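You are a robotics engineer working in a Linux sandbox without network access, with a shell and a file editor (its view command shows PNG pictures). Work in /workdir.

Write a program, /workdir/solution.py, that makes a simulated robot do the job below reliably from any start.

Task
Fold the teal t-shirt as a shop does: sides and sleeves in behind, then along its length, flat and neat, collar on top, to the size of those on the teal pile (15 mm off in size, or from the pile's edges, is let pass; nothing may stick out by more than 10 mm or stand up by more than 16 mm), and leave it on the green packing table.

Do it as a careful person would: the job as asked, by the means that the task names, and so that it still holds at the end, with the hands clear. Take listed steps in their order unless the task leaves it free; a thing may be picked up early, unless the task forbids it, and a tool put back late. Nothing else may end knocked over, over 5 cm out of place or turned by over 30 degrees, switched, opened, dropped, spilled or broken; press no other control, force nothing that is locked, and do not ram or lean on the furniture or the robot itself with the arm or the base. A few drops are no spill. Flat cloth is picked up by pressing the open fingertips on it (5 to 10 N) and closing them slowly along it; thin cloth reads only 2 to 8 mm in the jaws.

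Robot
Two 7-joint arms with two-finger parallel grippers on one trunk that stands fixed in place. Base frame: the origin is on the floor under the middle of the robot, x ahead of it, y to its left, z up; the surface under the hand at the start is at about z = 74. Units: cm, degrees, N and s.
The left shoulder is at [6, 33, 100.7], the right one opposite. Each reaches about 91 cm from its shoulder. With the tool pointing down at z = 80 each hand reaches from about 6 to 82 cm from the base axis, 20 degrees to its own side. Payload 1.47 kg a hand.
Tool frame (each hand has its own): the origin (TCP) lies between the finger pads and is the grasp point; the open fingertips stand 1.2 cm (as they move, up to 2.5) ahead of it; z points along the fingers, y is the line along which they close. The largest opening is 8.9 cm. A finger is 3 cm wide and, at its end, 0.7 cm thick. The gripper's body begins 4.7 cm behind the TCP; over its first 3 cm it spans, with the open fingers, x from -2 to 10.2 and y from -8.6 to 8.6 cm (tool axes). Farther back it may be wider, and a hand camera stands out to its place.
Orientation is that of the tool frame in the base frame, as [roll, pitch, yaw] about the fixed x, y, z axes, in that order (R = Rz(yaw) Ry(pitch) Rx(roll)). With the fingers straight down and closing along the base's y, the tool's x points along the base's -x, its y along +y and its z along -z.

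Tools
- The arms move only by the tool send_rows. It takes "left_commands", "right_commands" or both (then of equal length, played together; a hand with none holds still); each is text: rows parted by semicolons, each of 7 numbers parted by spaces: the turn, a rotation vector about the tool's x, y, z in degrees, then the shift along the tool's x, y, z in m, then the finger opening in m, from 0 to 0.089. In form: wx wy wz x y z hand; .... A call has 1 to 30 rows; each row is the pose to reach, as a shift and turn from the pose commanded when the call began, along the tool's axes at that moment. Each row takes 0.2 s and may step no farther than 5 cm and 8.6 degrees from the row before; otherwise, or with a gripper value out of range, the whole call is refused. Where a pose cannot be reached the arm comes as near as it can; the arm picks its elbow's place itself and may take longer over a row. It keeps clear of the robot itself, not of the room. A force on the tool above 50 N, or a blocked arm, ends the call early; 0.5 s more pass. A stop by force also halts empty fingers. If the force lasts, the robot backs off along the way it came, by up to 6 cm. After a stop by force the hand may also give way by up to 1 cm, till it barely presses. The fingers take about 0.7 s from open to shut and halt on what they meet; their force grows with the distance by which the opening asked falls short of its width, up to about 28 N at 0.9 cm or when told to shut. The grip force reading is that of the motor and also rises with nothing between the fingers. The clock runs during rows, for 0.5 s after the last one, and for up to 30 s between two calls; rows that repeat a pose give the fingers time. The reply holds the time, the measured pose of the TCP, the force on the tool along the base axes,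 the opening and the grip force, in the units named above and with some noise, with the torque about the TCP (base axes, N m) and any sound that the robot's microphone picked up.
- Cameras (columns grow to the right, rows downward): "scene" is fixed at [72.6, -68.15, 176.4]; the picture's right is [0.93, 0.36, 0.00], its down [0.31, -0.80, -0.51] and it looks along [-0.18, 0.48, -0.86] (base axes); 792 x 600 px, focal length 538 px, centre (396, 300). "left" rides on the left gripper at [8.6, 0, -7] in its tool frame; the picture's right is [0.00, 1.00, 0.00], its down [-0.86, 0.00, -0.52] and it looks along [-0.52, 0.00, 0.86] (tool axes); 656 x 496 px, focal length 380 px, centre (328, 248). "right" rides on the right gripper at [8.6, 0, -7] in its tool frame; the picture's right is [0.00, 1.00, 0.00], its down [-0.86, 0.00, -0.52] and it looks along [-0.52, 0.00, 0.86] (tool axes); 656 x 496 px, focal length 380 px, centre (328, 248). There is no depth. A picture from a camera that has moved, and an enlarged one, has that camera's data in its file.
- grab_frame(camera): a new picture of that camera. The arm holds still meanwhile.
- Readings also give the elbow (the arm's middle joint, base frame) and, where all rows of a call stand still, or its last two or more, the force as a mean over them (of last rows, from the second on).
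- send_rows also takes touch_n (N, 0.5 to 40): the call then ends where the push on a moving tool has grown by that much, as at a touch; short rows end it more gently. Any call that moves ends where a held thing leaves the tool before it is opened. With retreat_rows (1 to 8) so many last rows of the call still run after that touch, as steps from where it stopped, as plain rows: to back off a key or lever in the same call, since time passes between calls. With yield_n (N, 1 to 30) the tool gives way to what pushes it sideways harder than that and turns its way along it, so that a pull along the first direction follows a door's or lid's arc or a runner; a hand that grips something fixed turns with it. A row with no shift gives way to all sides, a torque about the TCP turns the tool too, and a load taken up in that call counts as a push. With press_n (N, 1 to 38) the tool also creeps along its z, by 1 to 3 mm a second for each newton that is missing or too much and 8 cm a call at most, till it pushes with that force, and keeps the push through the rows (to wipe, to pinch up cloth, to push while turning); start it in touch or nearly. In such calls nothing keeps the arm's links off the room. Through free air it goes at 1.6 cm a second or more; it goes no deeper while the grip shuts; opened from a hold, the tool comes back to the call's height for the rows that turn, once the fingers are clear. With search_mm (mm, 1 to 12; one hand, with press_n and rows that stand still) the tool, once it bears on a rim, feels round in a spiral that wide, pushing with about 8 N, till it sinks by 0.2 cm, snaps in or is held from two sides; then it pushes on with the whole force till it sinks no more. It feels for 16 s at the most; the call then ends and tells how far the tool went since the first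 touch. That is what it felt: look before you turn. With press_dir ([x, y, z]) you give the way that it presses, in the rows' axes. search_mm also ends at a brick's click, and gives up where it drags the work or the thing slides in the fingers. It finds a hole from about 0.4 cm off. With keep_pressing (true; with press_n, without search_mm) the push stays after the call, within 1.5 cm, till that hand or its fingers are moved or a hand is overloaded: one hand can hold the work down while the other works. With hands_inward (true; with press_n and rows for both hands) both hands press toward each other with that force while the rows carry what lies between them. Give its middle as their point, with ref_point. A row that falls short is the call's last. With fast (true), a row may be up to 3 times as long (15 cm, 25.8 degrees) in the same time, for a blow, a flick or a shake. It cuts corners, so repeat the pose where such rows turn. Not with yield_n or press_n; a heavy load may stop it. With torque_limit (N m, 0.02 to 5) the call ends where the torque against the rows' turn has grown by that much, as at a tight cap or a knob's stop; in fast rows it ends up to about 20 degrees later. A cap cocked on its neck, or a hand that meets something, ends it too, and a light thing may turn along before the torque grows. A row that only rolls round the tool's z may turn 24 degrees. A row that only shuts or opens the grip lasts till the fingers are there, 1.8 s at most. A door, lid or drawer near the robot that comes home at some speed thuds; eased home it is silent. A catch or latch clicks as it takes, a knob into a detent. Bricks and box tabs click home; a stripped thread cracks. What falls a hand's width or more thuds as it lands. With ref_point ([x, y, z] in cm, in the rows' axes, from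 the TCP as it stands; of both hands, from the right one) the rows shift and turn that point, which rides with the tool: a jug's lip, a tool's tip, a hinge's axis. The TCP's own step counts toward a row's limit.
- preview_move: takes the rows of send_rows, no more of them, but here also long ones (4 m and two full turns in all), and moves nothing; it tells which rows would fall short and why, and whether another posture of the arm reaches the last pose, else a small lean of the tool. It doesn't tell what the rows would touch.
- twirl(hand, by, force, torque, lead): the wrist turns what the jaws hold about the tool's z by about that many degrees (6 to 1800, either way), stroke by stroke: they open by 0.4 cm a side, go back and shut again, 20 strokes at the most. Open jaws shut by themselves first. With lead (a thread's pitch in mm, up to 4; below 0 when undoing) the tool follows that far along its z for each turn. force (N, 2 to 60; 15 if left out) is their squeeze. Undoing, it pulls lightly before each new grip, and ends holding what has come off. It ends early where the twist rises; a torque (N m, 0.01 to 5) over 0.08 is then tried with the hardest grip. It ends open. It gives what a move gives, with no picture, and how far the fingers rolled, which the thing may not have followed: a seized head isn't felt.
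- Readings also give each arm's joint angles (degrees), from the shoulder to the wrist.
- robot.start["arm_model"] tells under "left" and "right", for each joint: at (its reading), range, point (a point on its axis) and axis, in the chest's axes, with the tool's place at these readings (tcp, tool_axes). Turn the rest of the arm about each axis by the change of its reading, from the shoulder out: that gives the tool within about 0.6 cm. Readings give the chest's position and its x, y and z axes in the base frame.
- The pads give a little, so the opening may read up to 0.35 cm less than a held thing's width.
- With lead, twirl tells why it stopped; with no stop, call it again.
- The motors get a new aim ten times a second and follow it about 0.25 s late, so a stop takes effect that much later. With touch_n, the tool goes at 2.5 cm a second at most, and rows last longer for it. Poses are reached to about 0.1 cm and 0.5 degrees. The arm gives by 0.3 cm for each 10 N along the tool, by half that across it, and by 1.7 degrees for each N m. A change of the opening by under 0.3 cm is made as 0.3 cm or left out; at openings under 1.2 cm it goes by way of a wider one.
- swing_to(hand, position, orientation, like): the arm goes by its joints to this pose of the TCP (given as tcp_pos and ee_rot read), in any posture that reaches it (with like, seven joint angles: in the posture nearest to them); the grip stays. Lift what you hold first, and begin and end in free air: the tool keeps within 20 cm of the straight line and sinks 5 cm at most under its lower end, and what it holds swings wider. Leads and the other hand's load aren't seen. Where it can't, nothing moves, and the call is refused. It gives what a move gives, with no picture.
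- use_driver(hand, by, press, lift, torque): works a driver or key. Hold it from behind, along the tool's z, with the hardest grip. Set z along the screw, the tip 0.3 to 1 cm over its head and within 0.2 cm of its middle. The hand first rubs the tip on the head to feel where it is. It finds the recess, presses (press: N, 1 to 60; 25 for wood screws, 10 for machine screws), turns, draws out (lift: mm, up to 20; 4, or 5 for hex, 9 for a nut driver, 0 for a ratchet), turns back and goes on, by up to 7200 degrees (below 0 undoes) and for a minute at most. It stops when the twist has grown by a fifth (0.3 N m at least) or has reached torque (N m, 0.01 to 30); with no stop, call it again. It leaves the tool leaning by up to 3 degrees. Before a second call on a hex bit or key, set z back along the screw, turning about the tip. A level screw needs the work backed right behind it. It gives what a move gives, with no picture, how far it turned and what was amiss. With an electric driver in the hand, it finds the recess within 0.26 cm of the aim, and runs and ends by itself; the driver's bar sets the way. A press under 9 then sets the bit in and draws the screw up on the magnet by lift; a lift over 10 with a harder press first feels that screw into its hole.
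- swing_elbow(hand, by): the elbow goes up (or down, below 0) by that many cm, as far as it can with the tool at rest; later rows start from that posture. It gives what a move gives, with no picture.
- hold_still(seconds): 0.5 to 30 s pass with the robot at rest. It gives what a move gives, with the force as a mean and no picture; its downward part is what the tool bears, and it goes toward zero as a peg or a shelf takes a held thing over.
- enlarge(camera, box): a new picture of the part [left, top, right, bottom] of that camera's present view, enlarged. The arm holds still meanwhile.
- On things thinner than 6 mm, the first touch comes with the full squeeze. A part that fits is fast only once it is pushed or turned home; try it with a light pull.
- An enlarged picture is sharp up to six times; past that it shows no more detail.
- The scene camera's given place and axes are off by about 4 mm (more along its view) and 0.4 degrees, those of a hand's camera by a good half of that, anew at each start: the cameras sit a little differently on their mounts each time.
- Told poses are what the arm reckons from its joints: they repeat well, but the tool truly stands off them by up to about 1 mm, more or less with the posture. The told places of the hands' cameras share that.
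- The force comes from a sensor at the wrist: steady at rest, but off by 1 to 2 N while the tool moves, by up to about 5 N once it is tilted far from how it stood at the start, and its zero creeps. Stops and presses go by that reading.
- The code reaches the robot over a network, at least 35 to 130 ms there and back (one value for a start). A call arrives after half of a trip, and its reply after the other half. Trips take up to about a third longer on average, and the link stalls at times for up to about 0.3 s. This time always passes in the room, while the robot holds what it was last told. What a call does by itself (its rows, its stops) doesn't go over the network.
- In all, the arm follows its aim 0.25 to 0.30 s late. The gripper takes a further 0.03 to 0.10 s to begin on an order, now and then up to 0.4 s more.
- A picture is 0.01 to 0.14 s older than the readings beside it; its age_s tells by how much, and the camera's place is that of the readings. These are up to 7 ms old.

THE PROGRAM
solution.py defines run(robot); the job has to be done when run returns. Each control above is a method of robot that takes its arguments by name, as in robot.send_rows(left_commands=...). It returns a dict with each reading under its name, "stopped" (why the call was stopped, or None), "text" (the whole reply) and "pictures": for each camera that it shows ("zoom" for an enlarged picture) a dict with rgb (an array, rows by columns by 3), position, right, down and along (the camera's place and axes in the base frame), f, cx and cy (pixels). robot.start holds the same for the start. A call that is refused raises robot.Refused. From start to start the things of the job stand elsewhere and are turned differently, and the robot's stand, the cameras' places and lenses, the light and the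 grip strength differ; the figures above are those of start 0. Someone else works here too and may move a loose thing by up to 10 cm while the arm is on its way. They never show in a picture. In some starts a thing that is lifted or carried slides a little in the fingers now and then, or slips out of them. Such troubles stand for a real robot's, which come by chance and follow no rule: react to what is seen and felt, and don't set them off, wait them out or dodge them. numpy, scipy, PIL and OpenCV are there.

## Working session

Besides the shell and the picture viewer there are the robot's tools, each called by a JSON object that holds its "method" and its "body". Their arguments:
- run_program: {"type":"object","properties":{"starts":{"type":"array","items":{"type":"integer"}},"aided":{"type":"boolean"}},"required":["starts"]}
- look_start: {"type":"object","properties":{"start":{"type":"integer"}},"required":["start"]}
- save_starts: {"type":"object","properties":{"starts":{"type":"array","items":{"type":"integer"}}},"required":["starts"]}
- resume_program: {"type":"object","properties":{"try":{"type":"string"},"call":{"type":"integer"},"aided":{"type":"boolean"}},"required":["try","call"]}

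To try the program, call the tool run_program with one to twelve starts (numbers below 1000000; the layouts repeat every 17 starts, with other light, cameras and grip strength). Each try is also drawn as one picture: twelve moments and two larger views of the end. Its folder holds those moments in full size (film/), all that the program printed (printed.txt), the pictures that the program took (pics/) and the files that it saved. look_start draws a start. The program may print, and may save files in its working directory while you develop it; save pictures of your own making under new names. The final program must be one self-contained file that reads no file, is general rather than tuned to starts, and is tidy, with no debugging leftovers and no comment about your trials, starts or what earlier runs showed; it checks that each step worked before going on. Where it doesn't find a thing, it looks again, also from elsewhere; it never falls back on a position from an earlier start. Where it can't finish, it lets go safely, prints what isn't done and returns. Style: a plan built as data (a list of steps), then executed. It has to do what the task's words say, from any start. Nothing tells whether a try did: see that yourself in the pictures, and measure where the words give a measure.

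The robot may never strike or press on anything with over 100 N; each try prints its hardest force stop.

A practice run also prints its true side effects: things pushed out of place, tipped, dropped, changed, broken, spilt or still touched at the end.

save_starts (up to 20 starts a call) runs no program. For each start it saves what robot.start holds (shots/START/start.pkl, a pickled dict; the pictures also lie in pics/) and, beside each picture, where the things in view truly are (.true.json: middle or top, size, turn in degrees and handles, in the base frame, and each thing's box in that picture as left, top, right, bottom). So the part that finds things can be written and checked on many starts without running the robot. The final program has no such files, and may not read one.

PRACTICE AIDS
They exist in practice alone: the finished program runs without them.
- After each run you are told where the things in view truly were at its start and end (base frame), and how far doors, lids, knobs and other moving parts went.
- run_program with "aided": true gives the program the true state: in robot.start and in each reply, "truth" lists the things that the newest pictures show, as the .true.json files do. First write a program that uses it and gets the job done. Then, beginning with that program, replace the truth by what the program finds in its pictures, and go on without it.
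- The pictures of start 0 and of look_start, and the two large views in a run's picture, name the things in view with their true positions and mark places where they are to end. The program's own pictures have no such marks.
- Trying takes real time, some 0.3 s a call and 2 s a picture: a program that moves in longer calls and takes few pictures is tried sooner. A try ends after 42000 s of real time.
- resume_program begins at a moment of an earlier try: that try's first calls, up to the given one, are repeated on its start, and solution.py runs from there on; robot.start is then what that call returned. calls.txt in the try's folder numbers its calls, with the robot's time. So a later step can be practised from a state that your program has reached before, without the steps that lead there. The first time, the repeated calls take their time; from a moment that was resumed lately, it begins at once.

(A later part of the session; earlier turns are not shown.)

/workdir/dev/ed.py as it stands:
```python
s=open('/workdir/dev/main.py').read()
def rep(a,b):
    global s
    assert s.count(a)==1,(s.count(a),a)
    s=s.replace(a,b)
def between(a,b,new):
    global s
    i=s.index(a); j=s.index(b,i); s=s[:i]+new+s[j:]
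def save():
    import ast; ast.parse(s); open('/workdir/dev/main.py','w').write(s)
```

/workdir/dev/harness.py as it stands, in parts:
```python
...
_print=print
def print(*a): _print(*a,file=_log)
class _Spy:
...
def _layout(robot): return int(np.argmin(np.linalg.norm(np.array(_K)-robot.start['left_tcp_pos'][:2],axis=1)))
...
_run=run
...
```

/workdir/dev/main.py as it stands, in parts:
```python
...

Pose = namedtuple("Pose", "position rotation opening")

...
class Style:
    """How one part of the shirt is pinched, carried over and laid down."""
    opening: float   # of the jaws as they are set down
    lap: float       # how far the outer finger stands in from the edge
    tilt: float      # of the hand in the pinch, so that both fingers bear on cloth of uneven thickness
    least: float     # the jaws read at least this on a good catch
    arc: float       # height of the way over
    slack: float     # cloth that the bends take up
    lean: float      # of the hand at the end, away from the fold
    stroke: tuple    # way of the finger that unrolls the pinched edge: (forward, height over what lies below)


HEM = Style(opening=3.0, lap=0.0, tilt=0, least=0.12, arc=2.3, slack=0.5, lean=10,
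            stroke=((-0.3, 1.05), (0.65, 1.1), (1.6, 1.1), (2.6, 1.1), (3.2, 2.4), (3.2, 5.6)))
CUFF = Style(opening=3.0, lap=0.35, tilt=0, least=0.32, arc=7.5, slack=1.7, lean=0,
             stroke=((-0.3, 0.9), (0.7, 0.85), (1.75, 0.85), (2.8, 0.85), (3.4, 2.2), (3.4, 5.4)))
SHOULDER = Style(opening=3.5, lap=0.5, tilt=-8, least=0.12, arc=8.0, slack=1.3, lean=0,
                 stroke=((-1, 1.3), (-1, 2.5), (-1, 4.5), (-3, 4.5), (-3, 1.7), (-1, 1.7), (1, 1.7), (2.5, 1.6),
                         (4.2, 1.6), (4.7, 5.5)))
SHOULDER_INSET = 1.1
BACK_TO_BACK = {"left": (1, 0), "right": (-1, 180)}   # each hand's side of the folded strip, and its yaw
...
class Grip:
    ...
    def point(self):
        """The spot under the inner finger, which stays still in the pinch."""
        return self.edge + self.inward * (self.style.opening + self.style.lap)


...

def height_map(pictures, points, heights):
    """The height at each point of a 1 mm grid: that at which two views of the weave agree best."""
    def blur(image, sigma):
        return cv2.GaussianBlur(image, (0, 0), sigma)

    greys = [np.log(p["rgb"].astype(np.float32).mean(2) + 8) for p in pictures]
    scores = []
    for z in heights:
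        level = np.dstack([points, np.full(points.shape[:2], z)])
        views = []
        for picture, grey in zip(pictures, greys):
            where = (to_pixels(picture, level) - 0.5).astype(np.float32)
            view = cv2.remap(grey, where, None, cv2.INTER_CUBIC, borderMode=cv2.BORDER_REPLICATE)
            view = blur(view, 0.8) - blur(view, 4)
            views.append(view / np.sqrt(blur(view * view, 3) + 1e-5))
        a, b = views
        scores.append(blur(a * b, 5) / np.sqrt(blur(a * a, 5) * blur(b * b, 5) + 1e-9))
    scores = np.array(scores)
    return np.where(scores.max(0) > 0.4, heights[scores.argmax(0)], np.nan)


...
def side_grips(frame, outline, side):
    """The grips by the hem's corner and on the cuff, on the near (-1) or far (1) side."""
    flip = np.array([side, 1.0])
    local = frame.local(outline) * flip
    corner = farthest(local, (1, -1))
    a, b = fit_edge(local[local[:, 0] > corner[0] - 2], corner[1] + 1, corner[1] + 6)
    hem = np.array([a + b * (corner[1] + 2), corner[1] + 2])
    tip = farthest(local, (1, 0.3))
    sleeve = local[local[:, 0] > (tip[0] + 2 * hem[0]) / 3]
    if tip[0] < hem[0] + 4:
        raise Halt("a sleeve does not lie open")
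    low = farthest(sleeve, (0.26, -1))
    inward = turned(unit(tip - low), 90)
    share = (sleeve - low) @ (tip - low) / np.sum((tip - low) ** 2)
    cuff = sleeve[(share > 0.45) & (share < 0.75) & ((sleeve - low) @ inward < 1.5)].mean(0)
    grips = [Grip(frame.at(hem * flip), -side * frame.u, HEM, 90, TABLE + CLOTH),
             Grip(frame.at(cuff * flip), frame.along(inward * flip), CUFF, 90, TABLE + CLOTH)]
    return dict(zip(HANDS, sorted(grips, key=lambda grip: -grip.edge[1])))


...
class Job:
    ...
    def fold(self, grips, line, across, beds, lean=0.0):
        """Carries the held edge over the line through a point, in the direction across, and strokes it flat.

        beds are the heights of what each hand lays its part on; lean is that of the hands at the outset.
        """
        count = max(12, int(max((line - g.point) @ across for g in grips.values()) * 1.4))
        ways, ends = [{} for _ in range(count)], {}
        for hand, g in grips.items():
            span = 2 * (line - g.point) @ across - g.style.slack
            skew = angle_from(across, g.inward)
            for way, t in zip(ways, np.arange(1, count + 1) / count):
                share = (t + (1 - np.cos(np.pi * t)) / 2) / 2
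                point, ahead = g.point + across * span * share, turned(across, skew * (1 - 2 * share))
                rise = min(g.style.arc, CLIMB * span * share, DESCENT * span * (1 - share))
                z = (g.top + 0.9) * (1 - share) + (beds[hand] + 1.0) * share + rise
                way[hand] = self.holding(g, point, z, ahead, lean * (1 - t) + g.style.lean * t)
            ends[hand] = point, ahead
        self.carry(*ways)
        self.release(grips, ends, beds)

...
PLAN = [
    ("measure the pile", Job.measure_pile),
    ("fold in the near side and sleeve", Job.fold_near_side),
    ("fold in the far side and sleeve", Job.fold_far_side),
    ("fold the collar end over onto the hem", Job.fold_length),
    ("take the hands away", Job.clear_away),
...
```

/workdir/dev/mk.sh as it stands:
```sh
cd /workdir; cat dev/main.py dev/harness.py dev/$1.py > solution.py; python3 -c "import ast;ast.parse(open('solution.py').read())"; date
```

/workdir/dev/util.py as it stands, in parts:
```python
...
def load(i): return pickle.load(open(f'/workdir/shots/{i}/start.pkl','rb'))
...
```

View /workdir/pics/strip.png

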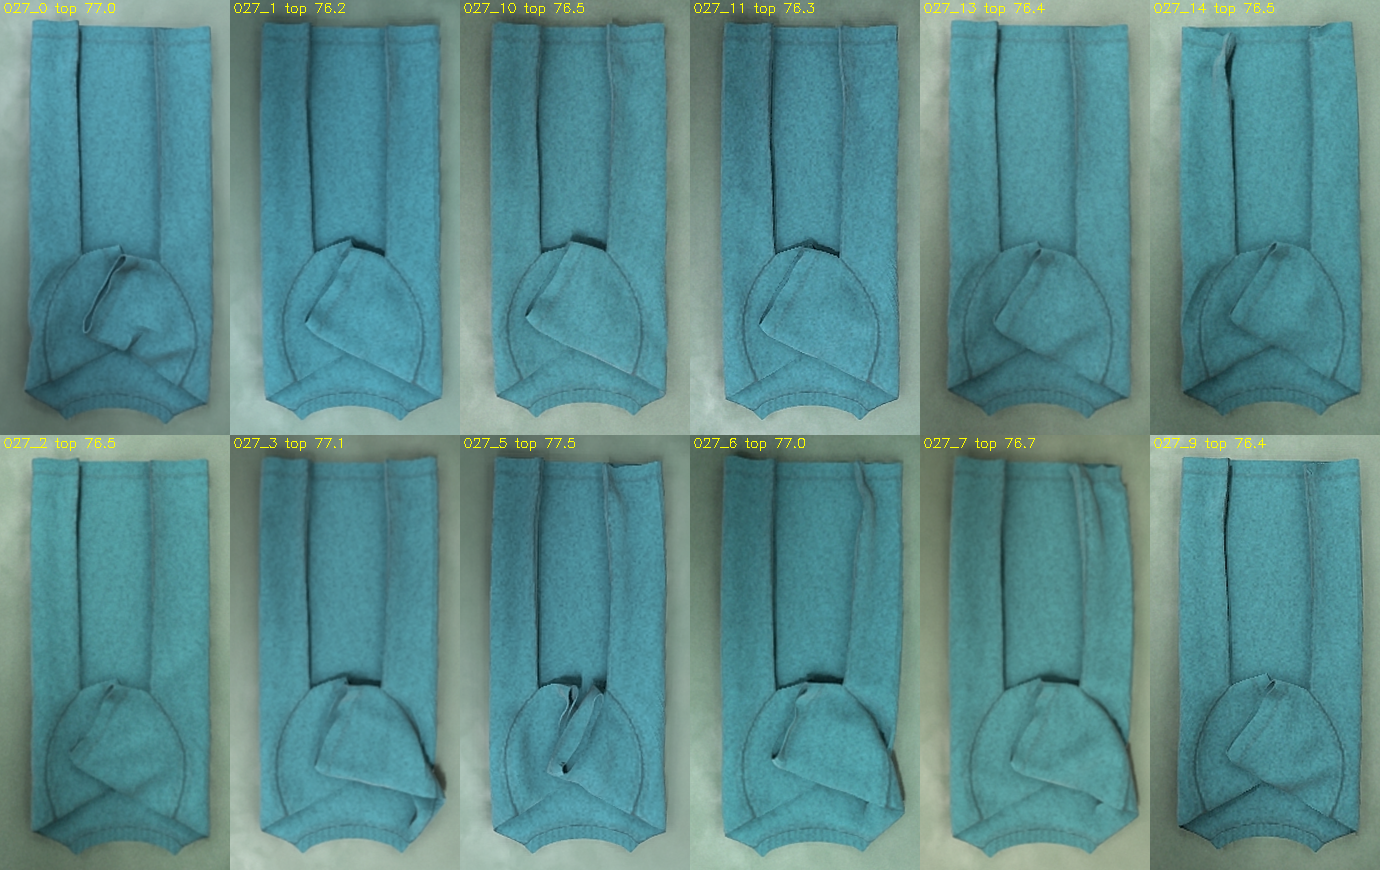

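View /workdir/pics/end.png

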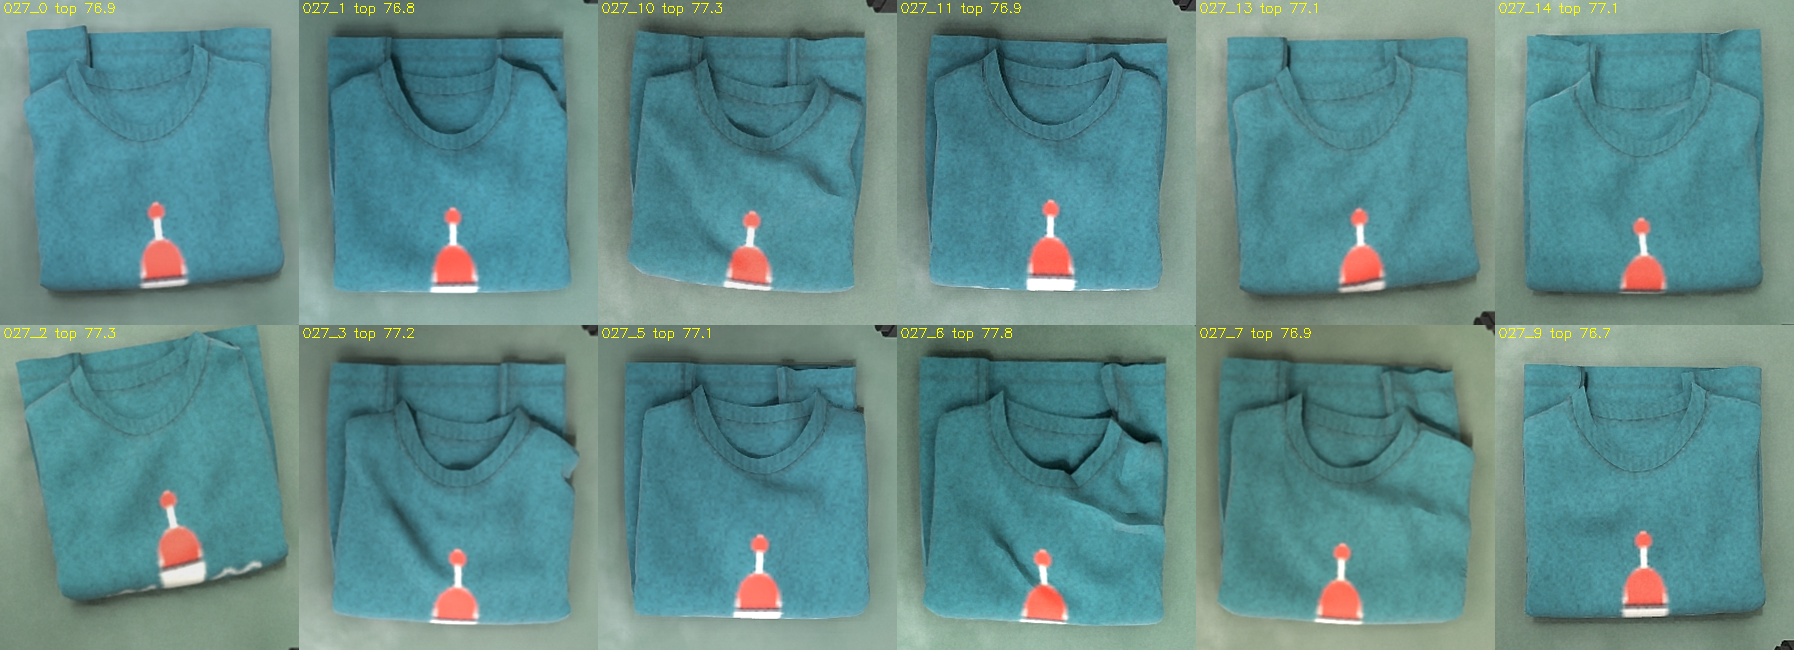

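```bash
cd /workdir && cat > dev/pick.py <<'E'
import sys,glob,re,os
from PIL import Image, ImageDraw
# pick.py cols width [crop l,t,r,b] run:camera:where:nth ...   where = a function name in the log's caller list
cols=int(sys.argv[1]); w=int(sys.argv[2]); args=sys.argv[3:]; crop=None
if re.fullmatch(r'[\d,]+',args[0]): crop=tuple(map(int,args.pop(0).split(',')))
ims=[]
for a in args:
    r,cam,where,nths=a.split(':'); run=glob.glob(f'/workdir/runs/{r}')[0]
    grabs=[l for l in open(run+'/log.txt') if 'grab_frame' in l]
    fs=[f for f in sorted(glob.glob(run+'/pics/*.png')) if '/000_' not in f][-len(grabs):]
    sel=[f for l,f in zip(grabs,fs) if f'grab_frame {cam}' in l and where in l]
    for n in nths.split(','):
        im=Image.open(sel[int(n)]).convert('RGB'); im=im.crop(crop) if crop else im
        im=im.resize((w,int(im.height*w/im.width)),Image.LANCZOS).point(lambda v:min(255,int(255*(v/190)**.85))); ImageDraw.Draw(im).text((4,4),f'{r} {cam} {where} {n}',fill=(255,255,0)); ims.append(im)
h=ims[0].height; W=Image.new('RGB',(w*cols,h*-(-len(ims)//cols)))
for j,im in enumerate(ims): W.paste(im,((j%cols)*w,(j//cols)*h))
W.save('/workdir/pics/m.png'); print(W.size)
E
grep -h "^HELD" runs/027_start2/log.txt runs/027_start0/log.txt runs/027_start9/log.txt | sed -n '3p;6p;9p'; for s in 3 6 7 14; do grep "pinch<take" -A2 runs/027_start$s/log.txt | grep -o "^ *[lr] \|gap [0-9.]*" | tr -d '\n' | sed 's/  */ /g; s/ [lr] gap [2-5]\.[0-9]*//g; s/ gap//g'; echo; done
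python3 dev/pick.py 6 320 130,130,530,450 027_start13:right:take:-1 027_start0:right:take:-1 027_start9:right:take:-1 027_start10:left:take:-1 027_start11:left:take:-1 027_start1:left:take:-1 027_start13:right:_rl2:-1 027_start0:right:_rl2:-1 027_start9:right:_rl2:-1 027_start10:left:_rl2:-1 027_start11:left:_rl2:-1 027_start1:left:_rl2:-1 027_start13:left:_rl2:-1 027_start0:left:_rl2:-1 027_start9:left:_rl2:-1 027_start10:right:_rl2:-1 027_start11:right:_rl2:-1 027_start1:right:_rl2:-1
```

```text
HELD [0.45, 0.25] neck [41.9, 23.0, 76.9] mid [41.6, 20.6, 75.2]
HELD [0.72, 0.21] neck [41.2, 22.8, 77.1] mid [41.6, 20.3, 75.1]
HELD [0.47, 0.47] neck [41.6, 21.9, 76.9] mid [41.8, 20.1, 75.1]
 l 0.45 r 0.39 l 0.39 r 0.39 l 0.0 r 0.31 l 0.08 l 0.31
 l 0.52 r 0.41 l 0.49 r 0.43 l 0.0 r 0.49 l 0.41
 l 0.41 r 0.44 l 0.44 r 0.48 l 0.0 r 0.48 l 0.32
 l 0.4 r 0.35 l 0.4 r 0.45 l 0.55 r 0.0 r 0.0 r 0.4
(1920, 768)
```

View /workdir/pics/m.png

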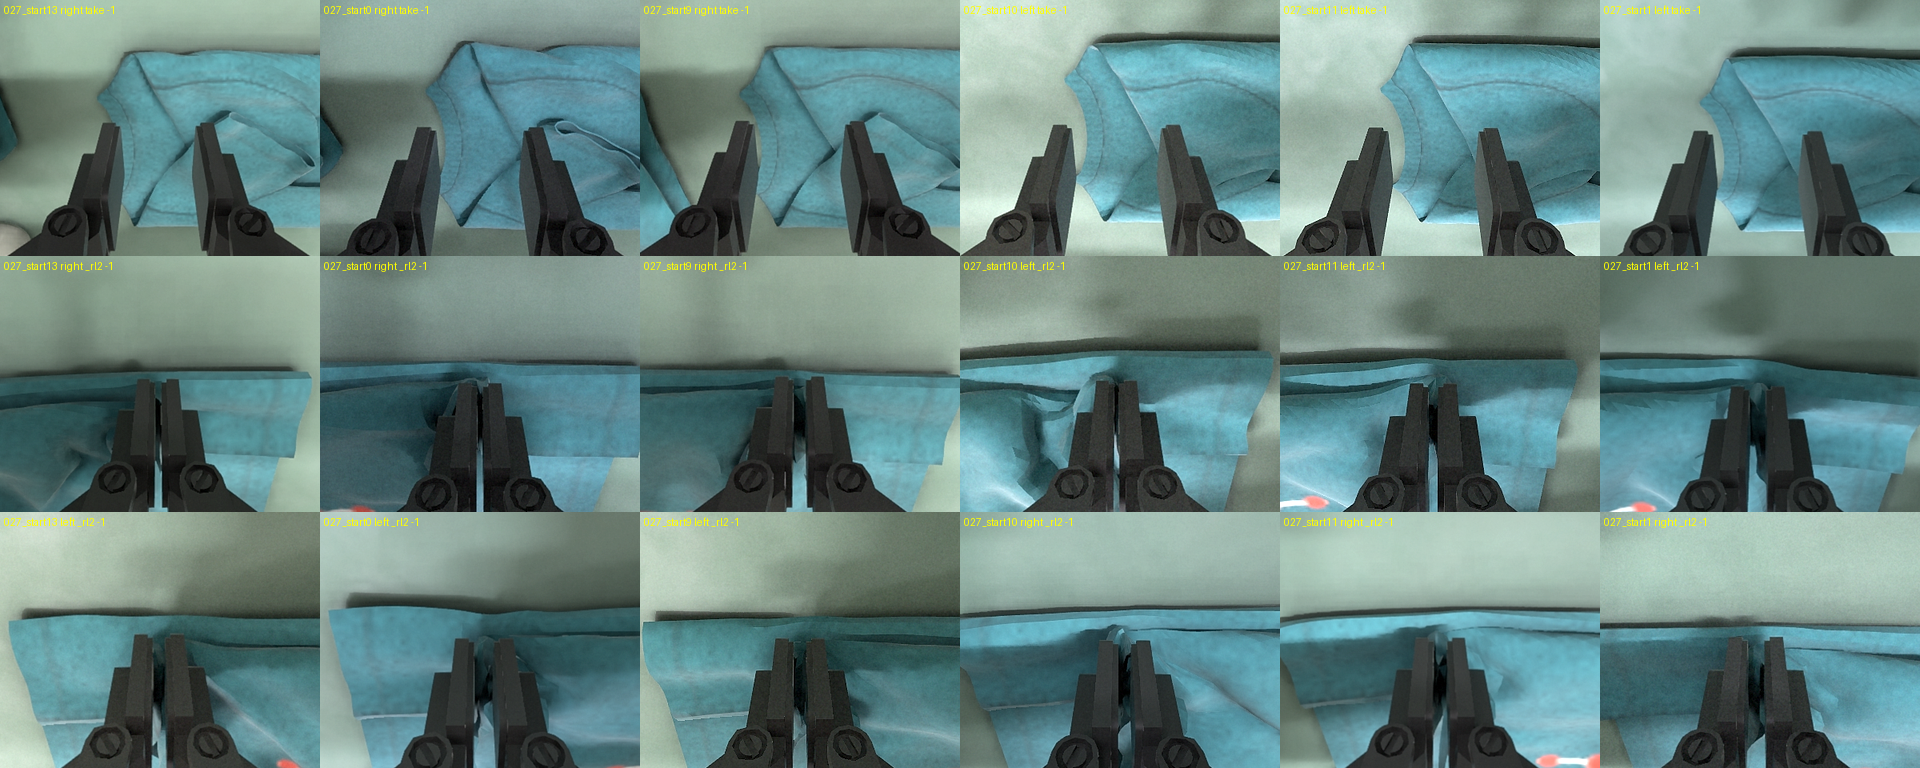

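```bash
cd /workdir && ls shots | tr '\n' ' '; python3 - <<'E'
import sys; sys.path[:0]=['dev']
from ed import *
rep("    slack: float     # cloth that the bends take up\n","    bow: float       # how far that way swings toward the hem, which draws the shoulder over\n    slack: float     # cloth that the bends take up\n")
rep("arc=2.3, slack=0.5","arc=2.3, bow=0, slack=0.5")
rep("arc=7.5, slack=1.7","arc=5.0, bow=2.2, slack=1.7")
rep("opening=3.5, lap=0.5, tilt=-8, least=0.12, arc=8.0, slack=1.3","opening=3.5, lap=0.9, tilt=-8, least=0.12, arc=8.0, bow=0, slack=0.7")
rep("SHOULDER_INSET = 1.1","SHOULDER_INSET = 0.6\nCUFF_SHARE = 0.6")
rep("(share > 0.45) & (share < 0.75)","(np.abs(share - CUFF_SHARE) < 0.15)")
rep('''                rise = min(''','''                point = point - self.frame.v * g.style.bow * np.sin(np.pi * share ** 1.3)
                rise = min(''')
save()
import pickle
P=[list(map(float,pickle.load(open(f'shots/{k}/start.pkl','rb'))['pictures']['scene']['position'])) for k in range(17)]
open('dev/harness.py','a').write(f'''
_P={[[round(v,2) for v in p] for p in P]}
def _first(robot): return np.linalg.norm(np.array(robot.start['pictures']['scene']['position'])-_P[_layout(robot)])<.02
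''')
E
cat > dev/e16.py <<'E'
def run(robot):
    global CUFF,SHOULDER,CUFF_SHARE,HEM
    k=_layout(robot); print('layout',k)
    PLAN.insert(3,('s',_strip)); PLAN.append(('e',_end))
    if not _first(robot): CUFF=replace(CUFF,bow=0.); CUFF_SHARE=.76
    if k in(3,10,13,2) or (k==7 and not _first(robot)): SHOULDER=replace(SHOULDER,opening=4.1,lap=1.1,tilt=-6)
    if k in(6,7,14,2): HEM=replace(HEM,stroke=((-1,1.2),(-1,3.5),(-2.2,3.5),(-2.2,1.35),(0,1.35),(1.5,1.25),(3,1.15),(3.5,4.5)))
    _print('bow',CUFF.bow,'sh',SHOULDER.opening,'hem',len(HEM.stroke))
    _run(_Spy(robot))
E
bash dev/mk.sh e16
cat > dev/sum.sh <<'E'
for r in /workdir/runs/$1; do python3 - $r <<'P'
import sys,re,pickle,glob,os,numpy as np
r=sys.argv[1]; L=open(r+'/log.txt').read()
out=re.findall(r'OUT near (\[.*?\]) far (\[.*?\])',L); held=re.findall(r'HELD (\[.*?\])',L)
w=''
if len(out)>1:
    a,b=map(eval,out[1]); w=[round(x+y,1) for x,y in zip(a,b) if x and y][::2]
e=''
for f in sorted(glob.glob(r+'/survey_end*.pkl')):
    ps,o,v,t=pickle.load(open(f,'rb'))
    if t: e+=f" neck-hem {(np.array(t['neck'][:2])-np.mean(t['own_corners'][:2],0)[:2])@v:.1f} top {t['top_z']}"
print(os.path.basename(r),open(r+'/printed.txt').read().strip().replace('\n',' ')[:150],'| w',w,'| held',' '.join(held).replace(', ','/'),'| pinches',L.count('pinch<take')//2,'|',e,' '.join(re.findall(r'(?:STOP|Stopped|NOTE|shift None).*',L))[:300])
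P
done
E
```

```text
0 1 10 11 12 13 14 15 16 2 3 4 5 6 7 8 9 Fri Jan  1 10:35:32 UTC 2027
```

{"method": "run_program", "body": {"starts": [3,6,7,10,20,23,24,0,13,14,2,19], "aided": true}}

```text
start 3: the program ran to its end; ended at 96 s after 71 calls; force stops 0; side effects: none; picture: runs/028_start3/film.png
truly, at the start (base frame, cm): green packing table top [57.4, 8.0, 74.0], turned 90.0 degrees; teal t-shirt middle [52.7, 13.5, 74.2], its own corners (two of the hem, then the upper outer ends) [[66.6, -7.9, 74.2], [36.5, -6.1, 74.3], [30.3, 25.0, 74.3], [76.3, 22.3, 74.3]], the middle of its top edge [53.8, 31.5, 74.2], 100% lying open; folded teal t-shirt middle [42.0, -23.2, 77.0], turned -92.0 degrees; folded teal t-shirt middle [42.5, -22.7, 75.0], turned -95.0 degrees; yellow polishing cloth middle [73.5, 55.2, 76.3], its own corners [[70.3, 56.4, 74.7], [71.2, 48.8, 74.1], [75.3, 59.2, 78.3], [78.0, 69.0, 73.7]], 22% lying open
truly, at the end (base frame, cm): green packing table top [57.4, 8.0, 74.0], turned 90.0 degrees; teal t-shirt middle [41.5, 3.5, 75.1], its own corners (two of the hem, then the upper outer ends) [[45.3, -7.3, 75.8], [36.3, -7.4, 75.4], [43.2, 2.1, 74.9], [39.0, 8.0, 74.5]], the middle of its top edge [42.1, -5.2, 74.6], 30% lying open; folded teal t-shirt middle [42.0, -23.2, 77.0], turned -92.0 degrees; folded teal t-shirt middle [42.5, -22.7, 75.0], turned -95.0 degrees; white laundry tub middle [72.2, -31.5, 78.2], turned -91.0 degrees
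bow 2.2 sh 4.1 hem 6

start 6: the program ran to its end; ended at 108 s after 69 calls; force stops 0; side effects: none; picture: runs/028_start6/film.png
truly, at the start (base frame, cm): green packing table top [52.4, 8.0, 74.0], turned 90.0 degrees; teal t-shirt middle [47.7, 13.5, 74.2], its own corners (two of the hem, then the upper outer ends) [[63.6, -6.3, 74.2], [33.5, -7.6, 74.3], [24.2, 22.6, 74.3], [70.2, 24.6, 74.3]], the middle of its top edge [46.9, 31.5, 74.2], 100% lying open; folded teal t-shirt middle [39.7, -23.3, 77.0], turned -85.0 degrees; folded teal t-shirt middle [40.3, -22.7, 75.0], turned -88.0 degrees
truly, at the end (base frame, cm): green packing table top [52.4, 8.0, 74.0], turned 90.0 degrees; teal t-shirt middle [41.9, 3.7, 75.1], its own corners (two of the hem, then the upper outer ends) [[45.8, -7.5, 75.2], [36.9, -7.9, 75.4], [45.0, 2.7, 75.6], [42.1, 6.4, 74.5]], the middle of its top edge [43.1, -2.2, 74.6], 32% lying open; folded teal t-shirt middle [39.7, -23.3, 77.0], turned -85.0 degrees; folded teal t-shirt middle [40.3, -22.7, 75.0], turned -88.0 degrees; white laundry tub middle [68.3, -29.2, 78.2], turned -91.0 degrees
bow 2.2 sh 3.5 hem 8

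start 7: the program ran to its end; ended at 99 s after 69 calls; force stops 0; side effects: none; picture: runs/028_start7/film.png
truly, at the start (base frame, cm): green packing table top [52.5, 8.0, 74.0], turned 90.0 degrees; teal t-shirt middle [47.7, 13.5, 74.2], its own corners (two of the hem, then the upper outer ends) [[62.6, -7.1, 74.2], [32.5, -6.9, 74.3], [24.7, 23.8, 74.3], [70.8, 23.4, 74.3]], the middle of its top edge [47.8, 31.5, 74.2], 100% lying open; folded teal t-shirt middle [33.8, -23.4, 77.0], turned -88.0 degrees; folded teal t-shirt middle [34.4, -22.9, 75.0], turned -90.0 degrees; white laundry tub middle [71.0, -24.7, 78.2], turned -90.0 degrees
truly, at the end (base frame, cm): green packing table top [52.5, 8.0, 74.0], turned 90.0 degrees; teal t-shirt middle [41.3, 3.8, 75.0], its own corners (two of the hem, then the upper outer ends) [[47.2, -7.5, 75.3], [36.1, -7.9, 75.2], [45.2, 4.3, 75.5], [40.3, 8.3, 74.5]], the middle of its top edge [41.8, -4.2, 74.6], 32% lying open; folded teal t-shirt middle [33.8, -23.4, 77.0], turned -88.0 degrees; folded teal t-shirt middle [34.4, -22.9, 75.0], turned -90.0 degrees; white laundry tub middle [71.0, -24.7, 78.2], turned -90.0 degrees
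bow 2.2 sh 3.5 hem 8

start 10: the program ran to its end; ended at 101 s after 69 calls; force stops 0; side effects: none; picture: runs/028_start10/film.png
truly, at the start (base frame, cm): green packing table top [52.5, 8.0, 74.0], turned 90.0 degrees; teal t-shirt middle [47.7, 13.5, 74.2], its own corners (two of the hem, then the upper outer ends) [[64.4, -5.7, 74.2], [34.3, -8.2, 74.3], [23.9, 21.7, 74.3], [69.8, 25.5, 74.3]], the middle of its top edge [46.2, 31.4, 74.2], 100% lying open; folded teal t-shirt middle [37.0, -26.3, 77.0], turned -84.0 degrees; folded teal t-shirt middle [37.6, -25.5, 75.0], turned -86.0 degrees; white laundry tub middle [67.2, -28.2, 78.2], turned -82.0 degrees
truly, at the end (base frame, cm): green packing table top [52.5, 8.0, 74.0], turned 90.0 degrees; teal t-shirt middle [42.0, 3.1, 75.0], its own corners (two of the hem, then the upper outer ends) [[45.3, -7.3, 75.0], [37.1, -6.9, 75.9], [43.6, 5.0, 76.7], [42.4, 3.3, 74.5]], the middle of its top edge [42.5, -5.5, 74.6], 31% lying open; folded teal t-shirt middle [37.0, -26.3, 77.0], turned -84.0 degrees; folded teal t-shirt middle [37.6, -25.5, 75.0], turned -86.0 degrees; white laundry tub middle [67.2, -28.2, 78.2], turned -82.0 degrees
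bow 2.2 sh 4.1 hem 6

start 20: the program ran to its end; ended at 103 s after 71 calls; force stops 0; side effects: none; picture: runs/028_start20/film.png
truly, at the start (base frame, cm): green packing table top [57.5, 8.0, 74.0], turned 90.0 degrees; teal t-shirt middle [52.7, 13.5, 74.2], its own corners (two of the hem, then the upper outer ends) [[66.6, -7.9, 74.2], [36.5, -6.1, 74.3], [30.3, 25.0, 74.3], [76.3, 22.2, 74.3]], the middle of its top edge [53.8, 31.5, 74.2], 100% lying open; folded teal t-shirt middle [42.0, -23.2, 77.0], turned -92.0 degrees; folded teal t-shirt middle [42.5, -22.7, 75.0], turned -95.0 degrees
truly, at the end (base frame, cm): green packing table top [57.5, 8.0, 74.0], turned 90.0 degrees; teal t-shirt middle [41.7, 2.7, 75.0], its own corners (two of the hem, then the upper outer ends) [[46.7, -7.5, 75.1], [36.8, -7.2, 75.1], [45.3, 1.3, 74.9], [39.4, 0.6, 74.5]], the middle of its top edge [41.1, -6.0, 74.6], 32% lying open; folded teal t-shirt middle [42.0, -23.2, 77.0], turned -92.0 degrees; folded teal t-shirt middle [42.5, -22.7, 75.0], turned -95.0 degrees; white laundry tub middle [72.2, -31.6, 78.2], turned -91.0 degrees
bow 0.0 sh 3.5 hem 6

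start 23: the program ran to its end; ended at 101 s after 69 calls; force stops 0; side effects: none; picture: runs/028_start23/film.png
truly, at the start (base frame, cm): green packing table top [52.5, 8.0, 74.0], turned 90.0 degrees; teal t-shirt middle [47.7, 13.5, 74.2], its own corners (two of the hem, then the upper outer ends) [[63.6, -6.4, 74.2], [33.5, -7.6, 74.3], [24.2, 22.6, 74.3], [70.3, 24.6, 74.3]], the middle of its top edge [46.9, 31.5, 74.2], 100% lying open; folded teal t-shirt middle [39.7, -23.3, 77.0], turned -85.0 degrees; folded teal t-shirt middle [40.2, -22.7, 75.0], turned -88.0 degrees; white laundry tub middle [68.3, -29.3, 78.2], turned -91.0 degrees; yellow polishing cloth middle [68.5, 55.1, 76.3], its own corners [[65.3, 56.3, 74.7], [66.2, 48.7, 74.1], [70.3, 59.1, 78.3], [73.0, 68.9, 73.7]], 22% lying open
truly, at the end (base frame, cm): green packing table top [52.5, 8.0, 74.0], turned 90.0 degrees; teal t-shirt middle [42.1, 3.4, 75.0], its own corners (two of the hem, then the upper outer ends) [[46.2, -7.1, 75.7], [36.9, -7.7, 75.3], [46.0, 3.5, 75.5], [42.5, 2.4, 74.5]], the middle of its top edge [41.7, -4.4, 74.6], 32% lying open; folded teal t-shirt middle [39.7, -23.3, 77.0], turned -85.0 degrees; folded teal t-shirt middle [40.2, -22.7, 75.0], turned -88.0 degrees; white laundry tub middle [68.3, -29.3, 78.2], turned -91.0 degrees
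bow 0.0 sh 3.5 hem 6

start 24: the program ran to its end; ended at 98 s after 69 calls; force stops 0; side effects: none; picture: runs/028_start24/film.png
truly, at the start (base frame, cm): green packing table top [52.4, 8.0, 74.0], turned 90.0 degrees; teal t-shirt middle [47.7, 13.5, 74.2], its own corners (two of the hem, then the upper outer ends) [[62.6, -7.1, 74.2], [32.5, -6.9, 74.3], [24.7, 23.8, 74.3], [70.8, 23.5, 74.3]], the middle of its top edge [47.8, 31.5, 74.2], 100% lying open; white laundry tub middle [71.0, -24.7, 78.2], turned -90.0 degrees; folded teal t-shirt middle [33.8, -23.4, 77.0], turned -88.0 degrees; yellow polishing cloth middle [68.5, 55.1, 76.3], its own corners [[65.3, 56.4, 74.7], [66.2, 48.8, 74.1], [70.3, 59.1, 78.3], [73.0, 69.0, 73.7]], 22% lying open
truly, at the end (base frame, cm): green packing table top [52.4, 8.0, 74.0], turned 90.0 degrees; teal t-shirt middle [41.7, 3.1, 75.0], its own corners (two of the hem, then the upper outer ends) [[46.2, -7.6, 75.2], [36.8, -7.1, 75.1], [45.5, 1.7, 75.2], [39.1, 1.4, 74.5]], the middle of its top edge [40.8, -5.2, 74.6], 31% lying open; folded teal t-shirt middle [33.8, -23.4, 77.0], turned -88.0 degrees; folded teal t-shirt middle [34.4, -22.9, 75.0], turned -90.0 degrees; white laundry tub middle [71.0, -24.7, 78.2], turned -90.0 degrees
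bow 0.0 sh 3.5 hem 8

start 0: the program ran to its end; ended at 93 s after 69 calls; force stops 0; side effects: none; picture: runs/028_start0/film.png
truly, at the start (base frame, cm): green packing table top [52.5, 8.0, 74.0], turned 90.0 degrees; teal t-shirt middle [47.7, 12.5, 74.2], its own corners (two of the hem, then the upper outer ends) [[34.4, 34.2, 74.2], [64.4, 31.7, 74.3], [69.8, 0.5, 74.3], [23.9, 4.4, 74.3]], the middle of its top edge [46.1, -5.4, 74.2], 100% lying open; folded teal t-shirt middle [37.1, -25.9, 77.0], turned -77.0 degrees; folded teal t-shirt middle [37.5, -25.0, 75.0], turned -80.0 degrees; yellow polishing cloth middle [68.5, 55.1, 76.3], its own corners [[65.3, 56.3, 74.7], [66.2, 48.7, 74.1], [70.3, 59.1, 78.3], [73.0, 68.9, 73.7]], 22% lying open
truly, at the end (base frame, cm): green packing table top [52.5, 8.0, 74.0], turned 90.0 degrees; teal t-shirt middle [41.7, 20.8, 75.0], its own corners (two of the hem, then the upper outer ends) [[36.6, 31.4, 75.9], [45.8, 31.0, 75.4], [38.5, 20.0, 74.5], [44.8, 21.7, 75.1]], the middle of its top edge [41.1, 29.4, 74.6], 30% lying open; folded teal t-shirt middle [37.1, -25.9, 77.0], turned -77.0 degrees; folded teal t-shirt middle [37.5, -25.0, 75.0], turned -80.0 degrees; white laundry tub middle [68.3, -32.9, 78.2], turned -95.0 degrees
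bow 2.2 sh 3.5 hem 6

start 13: the program ran to its end; ended at 99 s after 69 calls; force stops 0; side effects: none; picture: runs/028_start13/film.png
truly, at the start (base frame, cm): green packing table top [52.5, 8.0, 74.0], turned 90.0 degrees; teal t-shirt middle [47.7, 12.5, 74.2], its own corners (two of the hem, then the upper outer ends) [[31.2, 31.9, 74.2], [61.3, 34.1, 74.3], [71.4, 4.1, 74.3], [25.5, 0.8, 74.3]], the middle of its top edge [49.0, -5.4, 74.2], 100% lying open; folded teal t-shirt middle [34.6, -24.7, 77.0], turned -88.0 degrees; folded teal t-shirt middle [35.2, -24.2, 75.0], turned -91.0 degrees; yellow polishing cloth middle [68.5, 55.1, 76.3], its own corners [[65.3, 56.3, 74.7], [66.2, 48.7, 74.1], [70.3, 59.1, 78.3], [73.0, 68.9, 73.7]], 22% lying open; white laundry tub middle [65.2, -31.4, 78.2], turned -83.0 degrees
truly, at the end (base frame, cm): green packing table top [52.5, 8.0, 74.0], turned 90.0 degrees; teal t-shirt middle [41.9, 21.2, 75.0], its own corners (two of the hem, then the upper outer ends) [[36.4, 31.6, 75.7], [45.6, 31.7, 75.4], [37.9, 21.8, 74.5], [45.4, 22.4, 75.5]], the middle of its top edge [41.2, 29.3, 74.6], 31% lying open; folded teal t-shirt middle [34.6, -24.7, 77.0], turned -88.0 degrees; folded teal t-shirt middle [35.2, -24.2, 75.0], turned -91.0 degrees; white laundry tub middle [65.2, -31.4, 78.2], turned -83.0 degrees
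bow 2.2 sh 4.1 hem 6

start 14: the program ran to its end; ended at 97 s after 69 calls; force stops 0; side effects: none; picture: runs/028_start14/film.png
truly, at the start (base frame, cm): green packing table top [52.4, 8.0, 74.0], turned 90.0 degrees; teal t-shirt middle [47.7, 12.6, 74.2], its own corners (two of the hem, then the upper outer ends) [[33.8, 33.9, 74.2], [63.9, 32.1, 74.3], [70.1, 1.1, 74.3], [24.1, 3.8, 74.3]], the middle of its top edge [46.6, -5.4, 74.2], 100% lying open; folded teal t-shirt middle [33.9, -23.9, 77.0], turned -87.0 degrees; folded teal t-shirt middle [34.5, -23.4, 75.0], turned -90.0 degrees; white laundry tub middle [69.0, -31.4, 78.2], turned -95.0 degrees
truly, at the end (base frame, cm): green packing table top [52.4, 8.0, 74.0], turned 90.0 degrees; teal t-shirt middle [41.9, 21.0, 75.1], its own corners (two of the hem, then the upper outer ends) [[37.4, 31.4, 75.0], [46.3, 32.3, 75.4], [39.9, 18.8, 74.5], [45.6, 21.1, 75.6]], the middle of its top edge [41.1, 29.0, 74.6], 32% lying open; folded teal t-shirt middle [33.9, -23.9, 77.0], turned -87.0 degrees; folded teal t-shirt middle [34.5, -23.4, 75.0], turned -90.0 degrees; white laundry tub middle [69.0, -31.4, 78.2], turned -95.0 degrees
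bow 2.2 sh 3.5 hem 8

start 2: the program ran to its end; ended at 95 s after 69 calls; force stops 0; side effects: none; picture: runs/028_start2/film.png
truly, at the start (base frame, cm): green packing table top [52.4, 8.0, 74.0], turned 90.0 degrees; teal t-shirt middle [47.7, 12.6, 74.2], its own corners (two of the hem, then the upper outer ends) [[31.3, 31.9, 74.2], [61.3, 34.0, 74.3], [71.4, 4.0, 74.3], [25.5, 0.8, 74.3]], the middle of its top edge [49.0, -5.4, 74.2], 100% lying open; folded teal t-shirt middle [35.6, -23.6, 77.0], turned -99.0 degrees; folded teal t-shirt middle [36.0, -23.2, 75.0], turned -102.0 degrees; yellow polishing cloth middle [68.5, 55.1, 76.3], its own corners [[65.3, 56.4, 74.7], [66.2, 48.8, 74.1], [70.3, 59.1, 78.3], [73.0, 69.0, 73.7]], 22% lying open; white laundry tub middle [65.3, -27.5, 78.2], turned -96.0 degrees
truly, at the end (base frame, cm): green packing table top [52.4, 8.0, 74.0], turned 90.0 degrees; teal t-shirt middle [41.5, 21.0, 75.0], its own corners (two of the hem, then the upper outer ends) [[36.7, 31.5, 75.8], [44.8, 31.6, 75.7], [37.4, 21.2, 74.5], [45.1, 21.9, 75.4]], the middle of its top edge [42.0, 29.2, 74.6], 29% lying open; folded teal t-shirt middle [35.6, -23.6, 77.0], turned -99.0 degrees; folded teal t-shirt middle [36.0, -23.2, 75.0], turned -102.0 degrees; white laundry tub middle [65.3, -27.5, 78.2], turned -96.0 degrees
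bow 2.2 sh 4.1 hem 8

start 19: the program ran to its end; ended at 99 s after 67 calls; force stops 0; side effects: none; picture: runs/028_start19/film.png
truly, at the start (base frame, cm): green packing table top [52.5, 8.0, 74.0], turned 90.0 degrees; teal t-shirt middle [47.7, 12.5, 74.2], its own corners (two of the hem, then the upper outer ends) [[31.3, 31.9, 74.2], [61.3, 34.0, 74.3], [71.4, 4.0, 74.3], [25.5, 0.8, 74.3]], the middle of its top edge [49.0, -5.4, 74.2], 100% lying open; yellow polishing cloth middle [68.5, 55.1, 76.3], its own corners [[65.3, 56.3, 74.7], [66.2, 48.7, 74.1], [70.3, 59.1, 78.3], [73.0, 68.9, 73.7]], 22% lying open; folded teal t-shirt middle [35.6, -23.6, 77.0], turned -99.0 degrees; folded teal t-shirt middle [36.0, -23.2, 75.0], turned -102.0 degrees; white laundry tub middle [65.3, -27.5, 78.2], turned -96.0 degrees
truly, at the end (base frame, cm): green packing table top [52.5, 8.0, 74.0], turned 90.0 degrees; teal t-shirt middle [41.5, 21.0, 75.0], its own corners (two of the hem, then the upper outer ends) [[36.9, 31.7, 75.7], [45.0, 31.1, 75.3], [37.6, 22.1, 74.5], [45.0, 22.1, 75.2]], the middle of its top edge [41.6, 29.4, 74.6], 29% lying open; folded teal t-shirt middle [35.6, -23.6, 77.0], turned -99.0 degrees; folded teal t-shirt middle [36.0, -23.2, 75.0], turned -102.0 degrees; white laundry tub middle [65.3, -27.5, 78.2], turned -96.0 degrees
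bow 0.0 sh 3.5 hem 6
```

```bash
cd /workdir; bash dev/sum.sh '028_*'; python3 dev/show.py strip '028_*'; python3 dev/show.py end '028_*'
```

```text
028_start0 bow 2.2 sh 3.5 hem 6 | w [17.9, 18.2, 18.2, 18.0, 16.6] | held [0.48/0.45] [0.51/0.36] [0.48/0.21] | pinches 3 |  neck-hem 1.8 top 76.8 
028_start10 bow 2.2 sh 4.1 hem 6 | w [17.3, 18.5, 18.6, 17.4, 15.7] | held [0.42/0.3] [0.46/0.27] [0.65/0.61] | pinches 3 |  neck-hem 1.6 top 77.1 
028_start13 bow 2.2 sh 4.1 hem 6 | w [18.0, 18.1, 17.8, 18.0, 17.0] | held [0.37/0.44] [0.39/0.39] [0.69/0.48] | pinches 3 |  neck-hem 2.4 top 76.7 
028_start14 bow 2.2 sh 3.5 hem 8 | w [17.9, 18.3, 18.0, 17.0, 15.7] | held [0.35/0.35] [0.35/0.35] [0.53/0.28] | pinches 3 |  neck-hem 2.8 top 77.2 
028_start19 bow 0.0 sh 3.5 hem 6 | w [17.4, 17.9, 18.2, 18.2, 17.8] | held [0.35/0.35] [0.38/0.38] [0.48/0.45] | pinches 3 |  neck-hem 2.0 top 76.8 
028_start2 bow 2.2 sh 4.1 hem 8 | w [17.6, 17.9, 17.7, 17.7, 17.0] | held [0.47/0.45] [0.47/0.35] [0.65/0.65] | pinches 3 |  neck-hem 2.4 top 76.8 
028_start20 bow 0.0 sh 3.5 hem 6 | w [17.5, 17.9, 18.4, 18.4, 18.4] | held [0.37/0.41] [0.41/0.37] [0.31/0.48] | pinches 3 |  neck-hem 1.3 top 76.8 
028_start23 bow 0.0 sh 3.5 hem 6 | w [17.7, 18.0, 17.8, 17.6, 17.4] | held [0.36/0.36] [0.32/0.4] [0.48/0.44] | pinches 3 |  neck-hem 3.0 top 76.9 
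028_start24 bow 0.0 sh 3.5 hem 8 | w [17.7, 18.5, 18.5, 18.5, 18.4] | held [0.36/0.4] [0.36/0.36] [0.47/0.61] | pinches 3 |  neck-hem 2.1 top 77.2 
028_start3 bow 2.2 sh 4.1 hem 6 | w [17.9, 17.9, 17.7, 16.6, 14.3] | held [0.36/0.39] [0.39/0.39] [0.64/0.64] | pinches 3 |  neck-hem 2.1 top 76.9 
028_start6 bow 2.2 sh 3.5 hem 8 | w [17.7, 18.0, 18.1, 16.9, 17.9] | held [0.43/0.41] [0.41/0.49] [0.23/0.43] | pinches 3 |  neck-hem 5.5 top 77.0 
028_start7 bow 2.2 sh 3.5 hem 8 | w [18.8, 18.7, 18.5, 18.0, 16.2] | held [0.36/0.41] [0.44/0.41] [0.2/0.41] | pinches 3 |  neck-hem 3.5 top 76.9 
```

View /workdir/pics/strip.png

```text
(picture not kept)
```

View /workdir/pics/end.png

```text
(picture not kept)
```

```bash
cd /workdir; python3 dev/show.py end '028_start19' '028_start2[034]' '028_start2' '028_start10' -h
```

```text
(no output)
```

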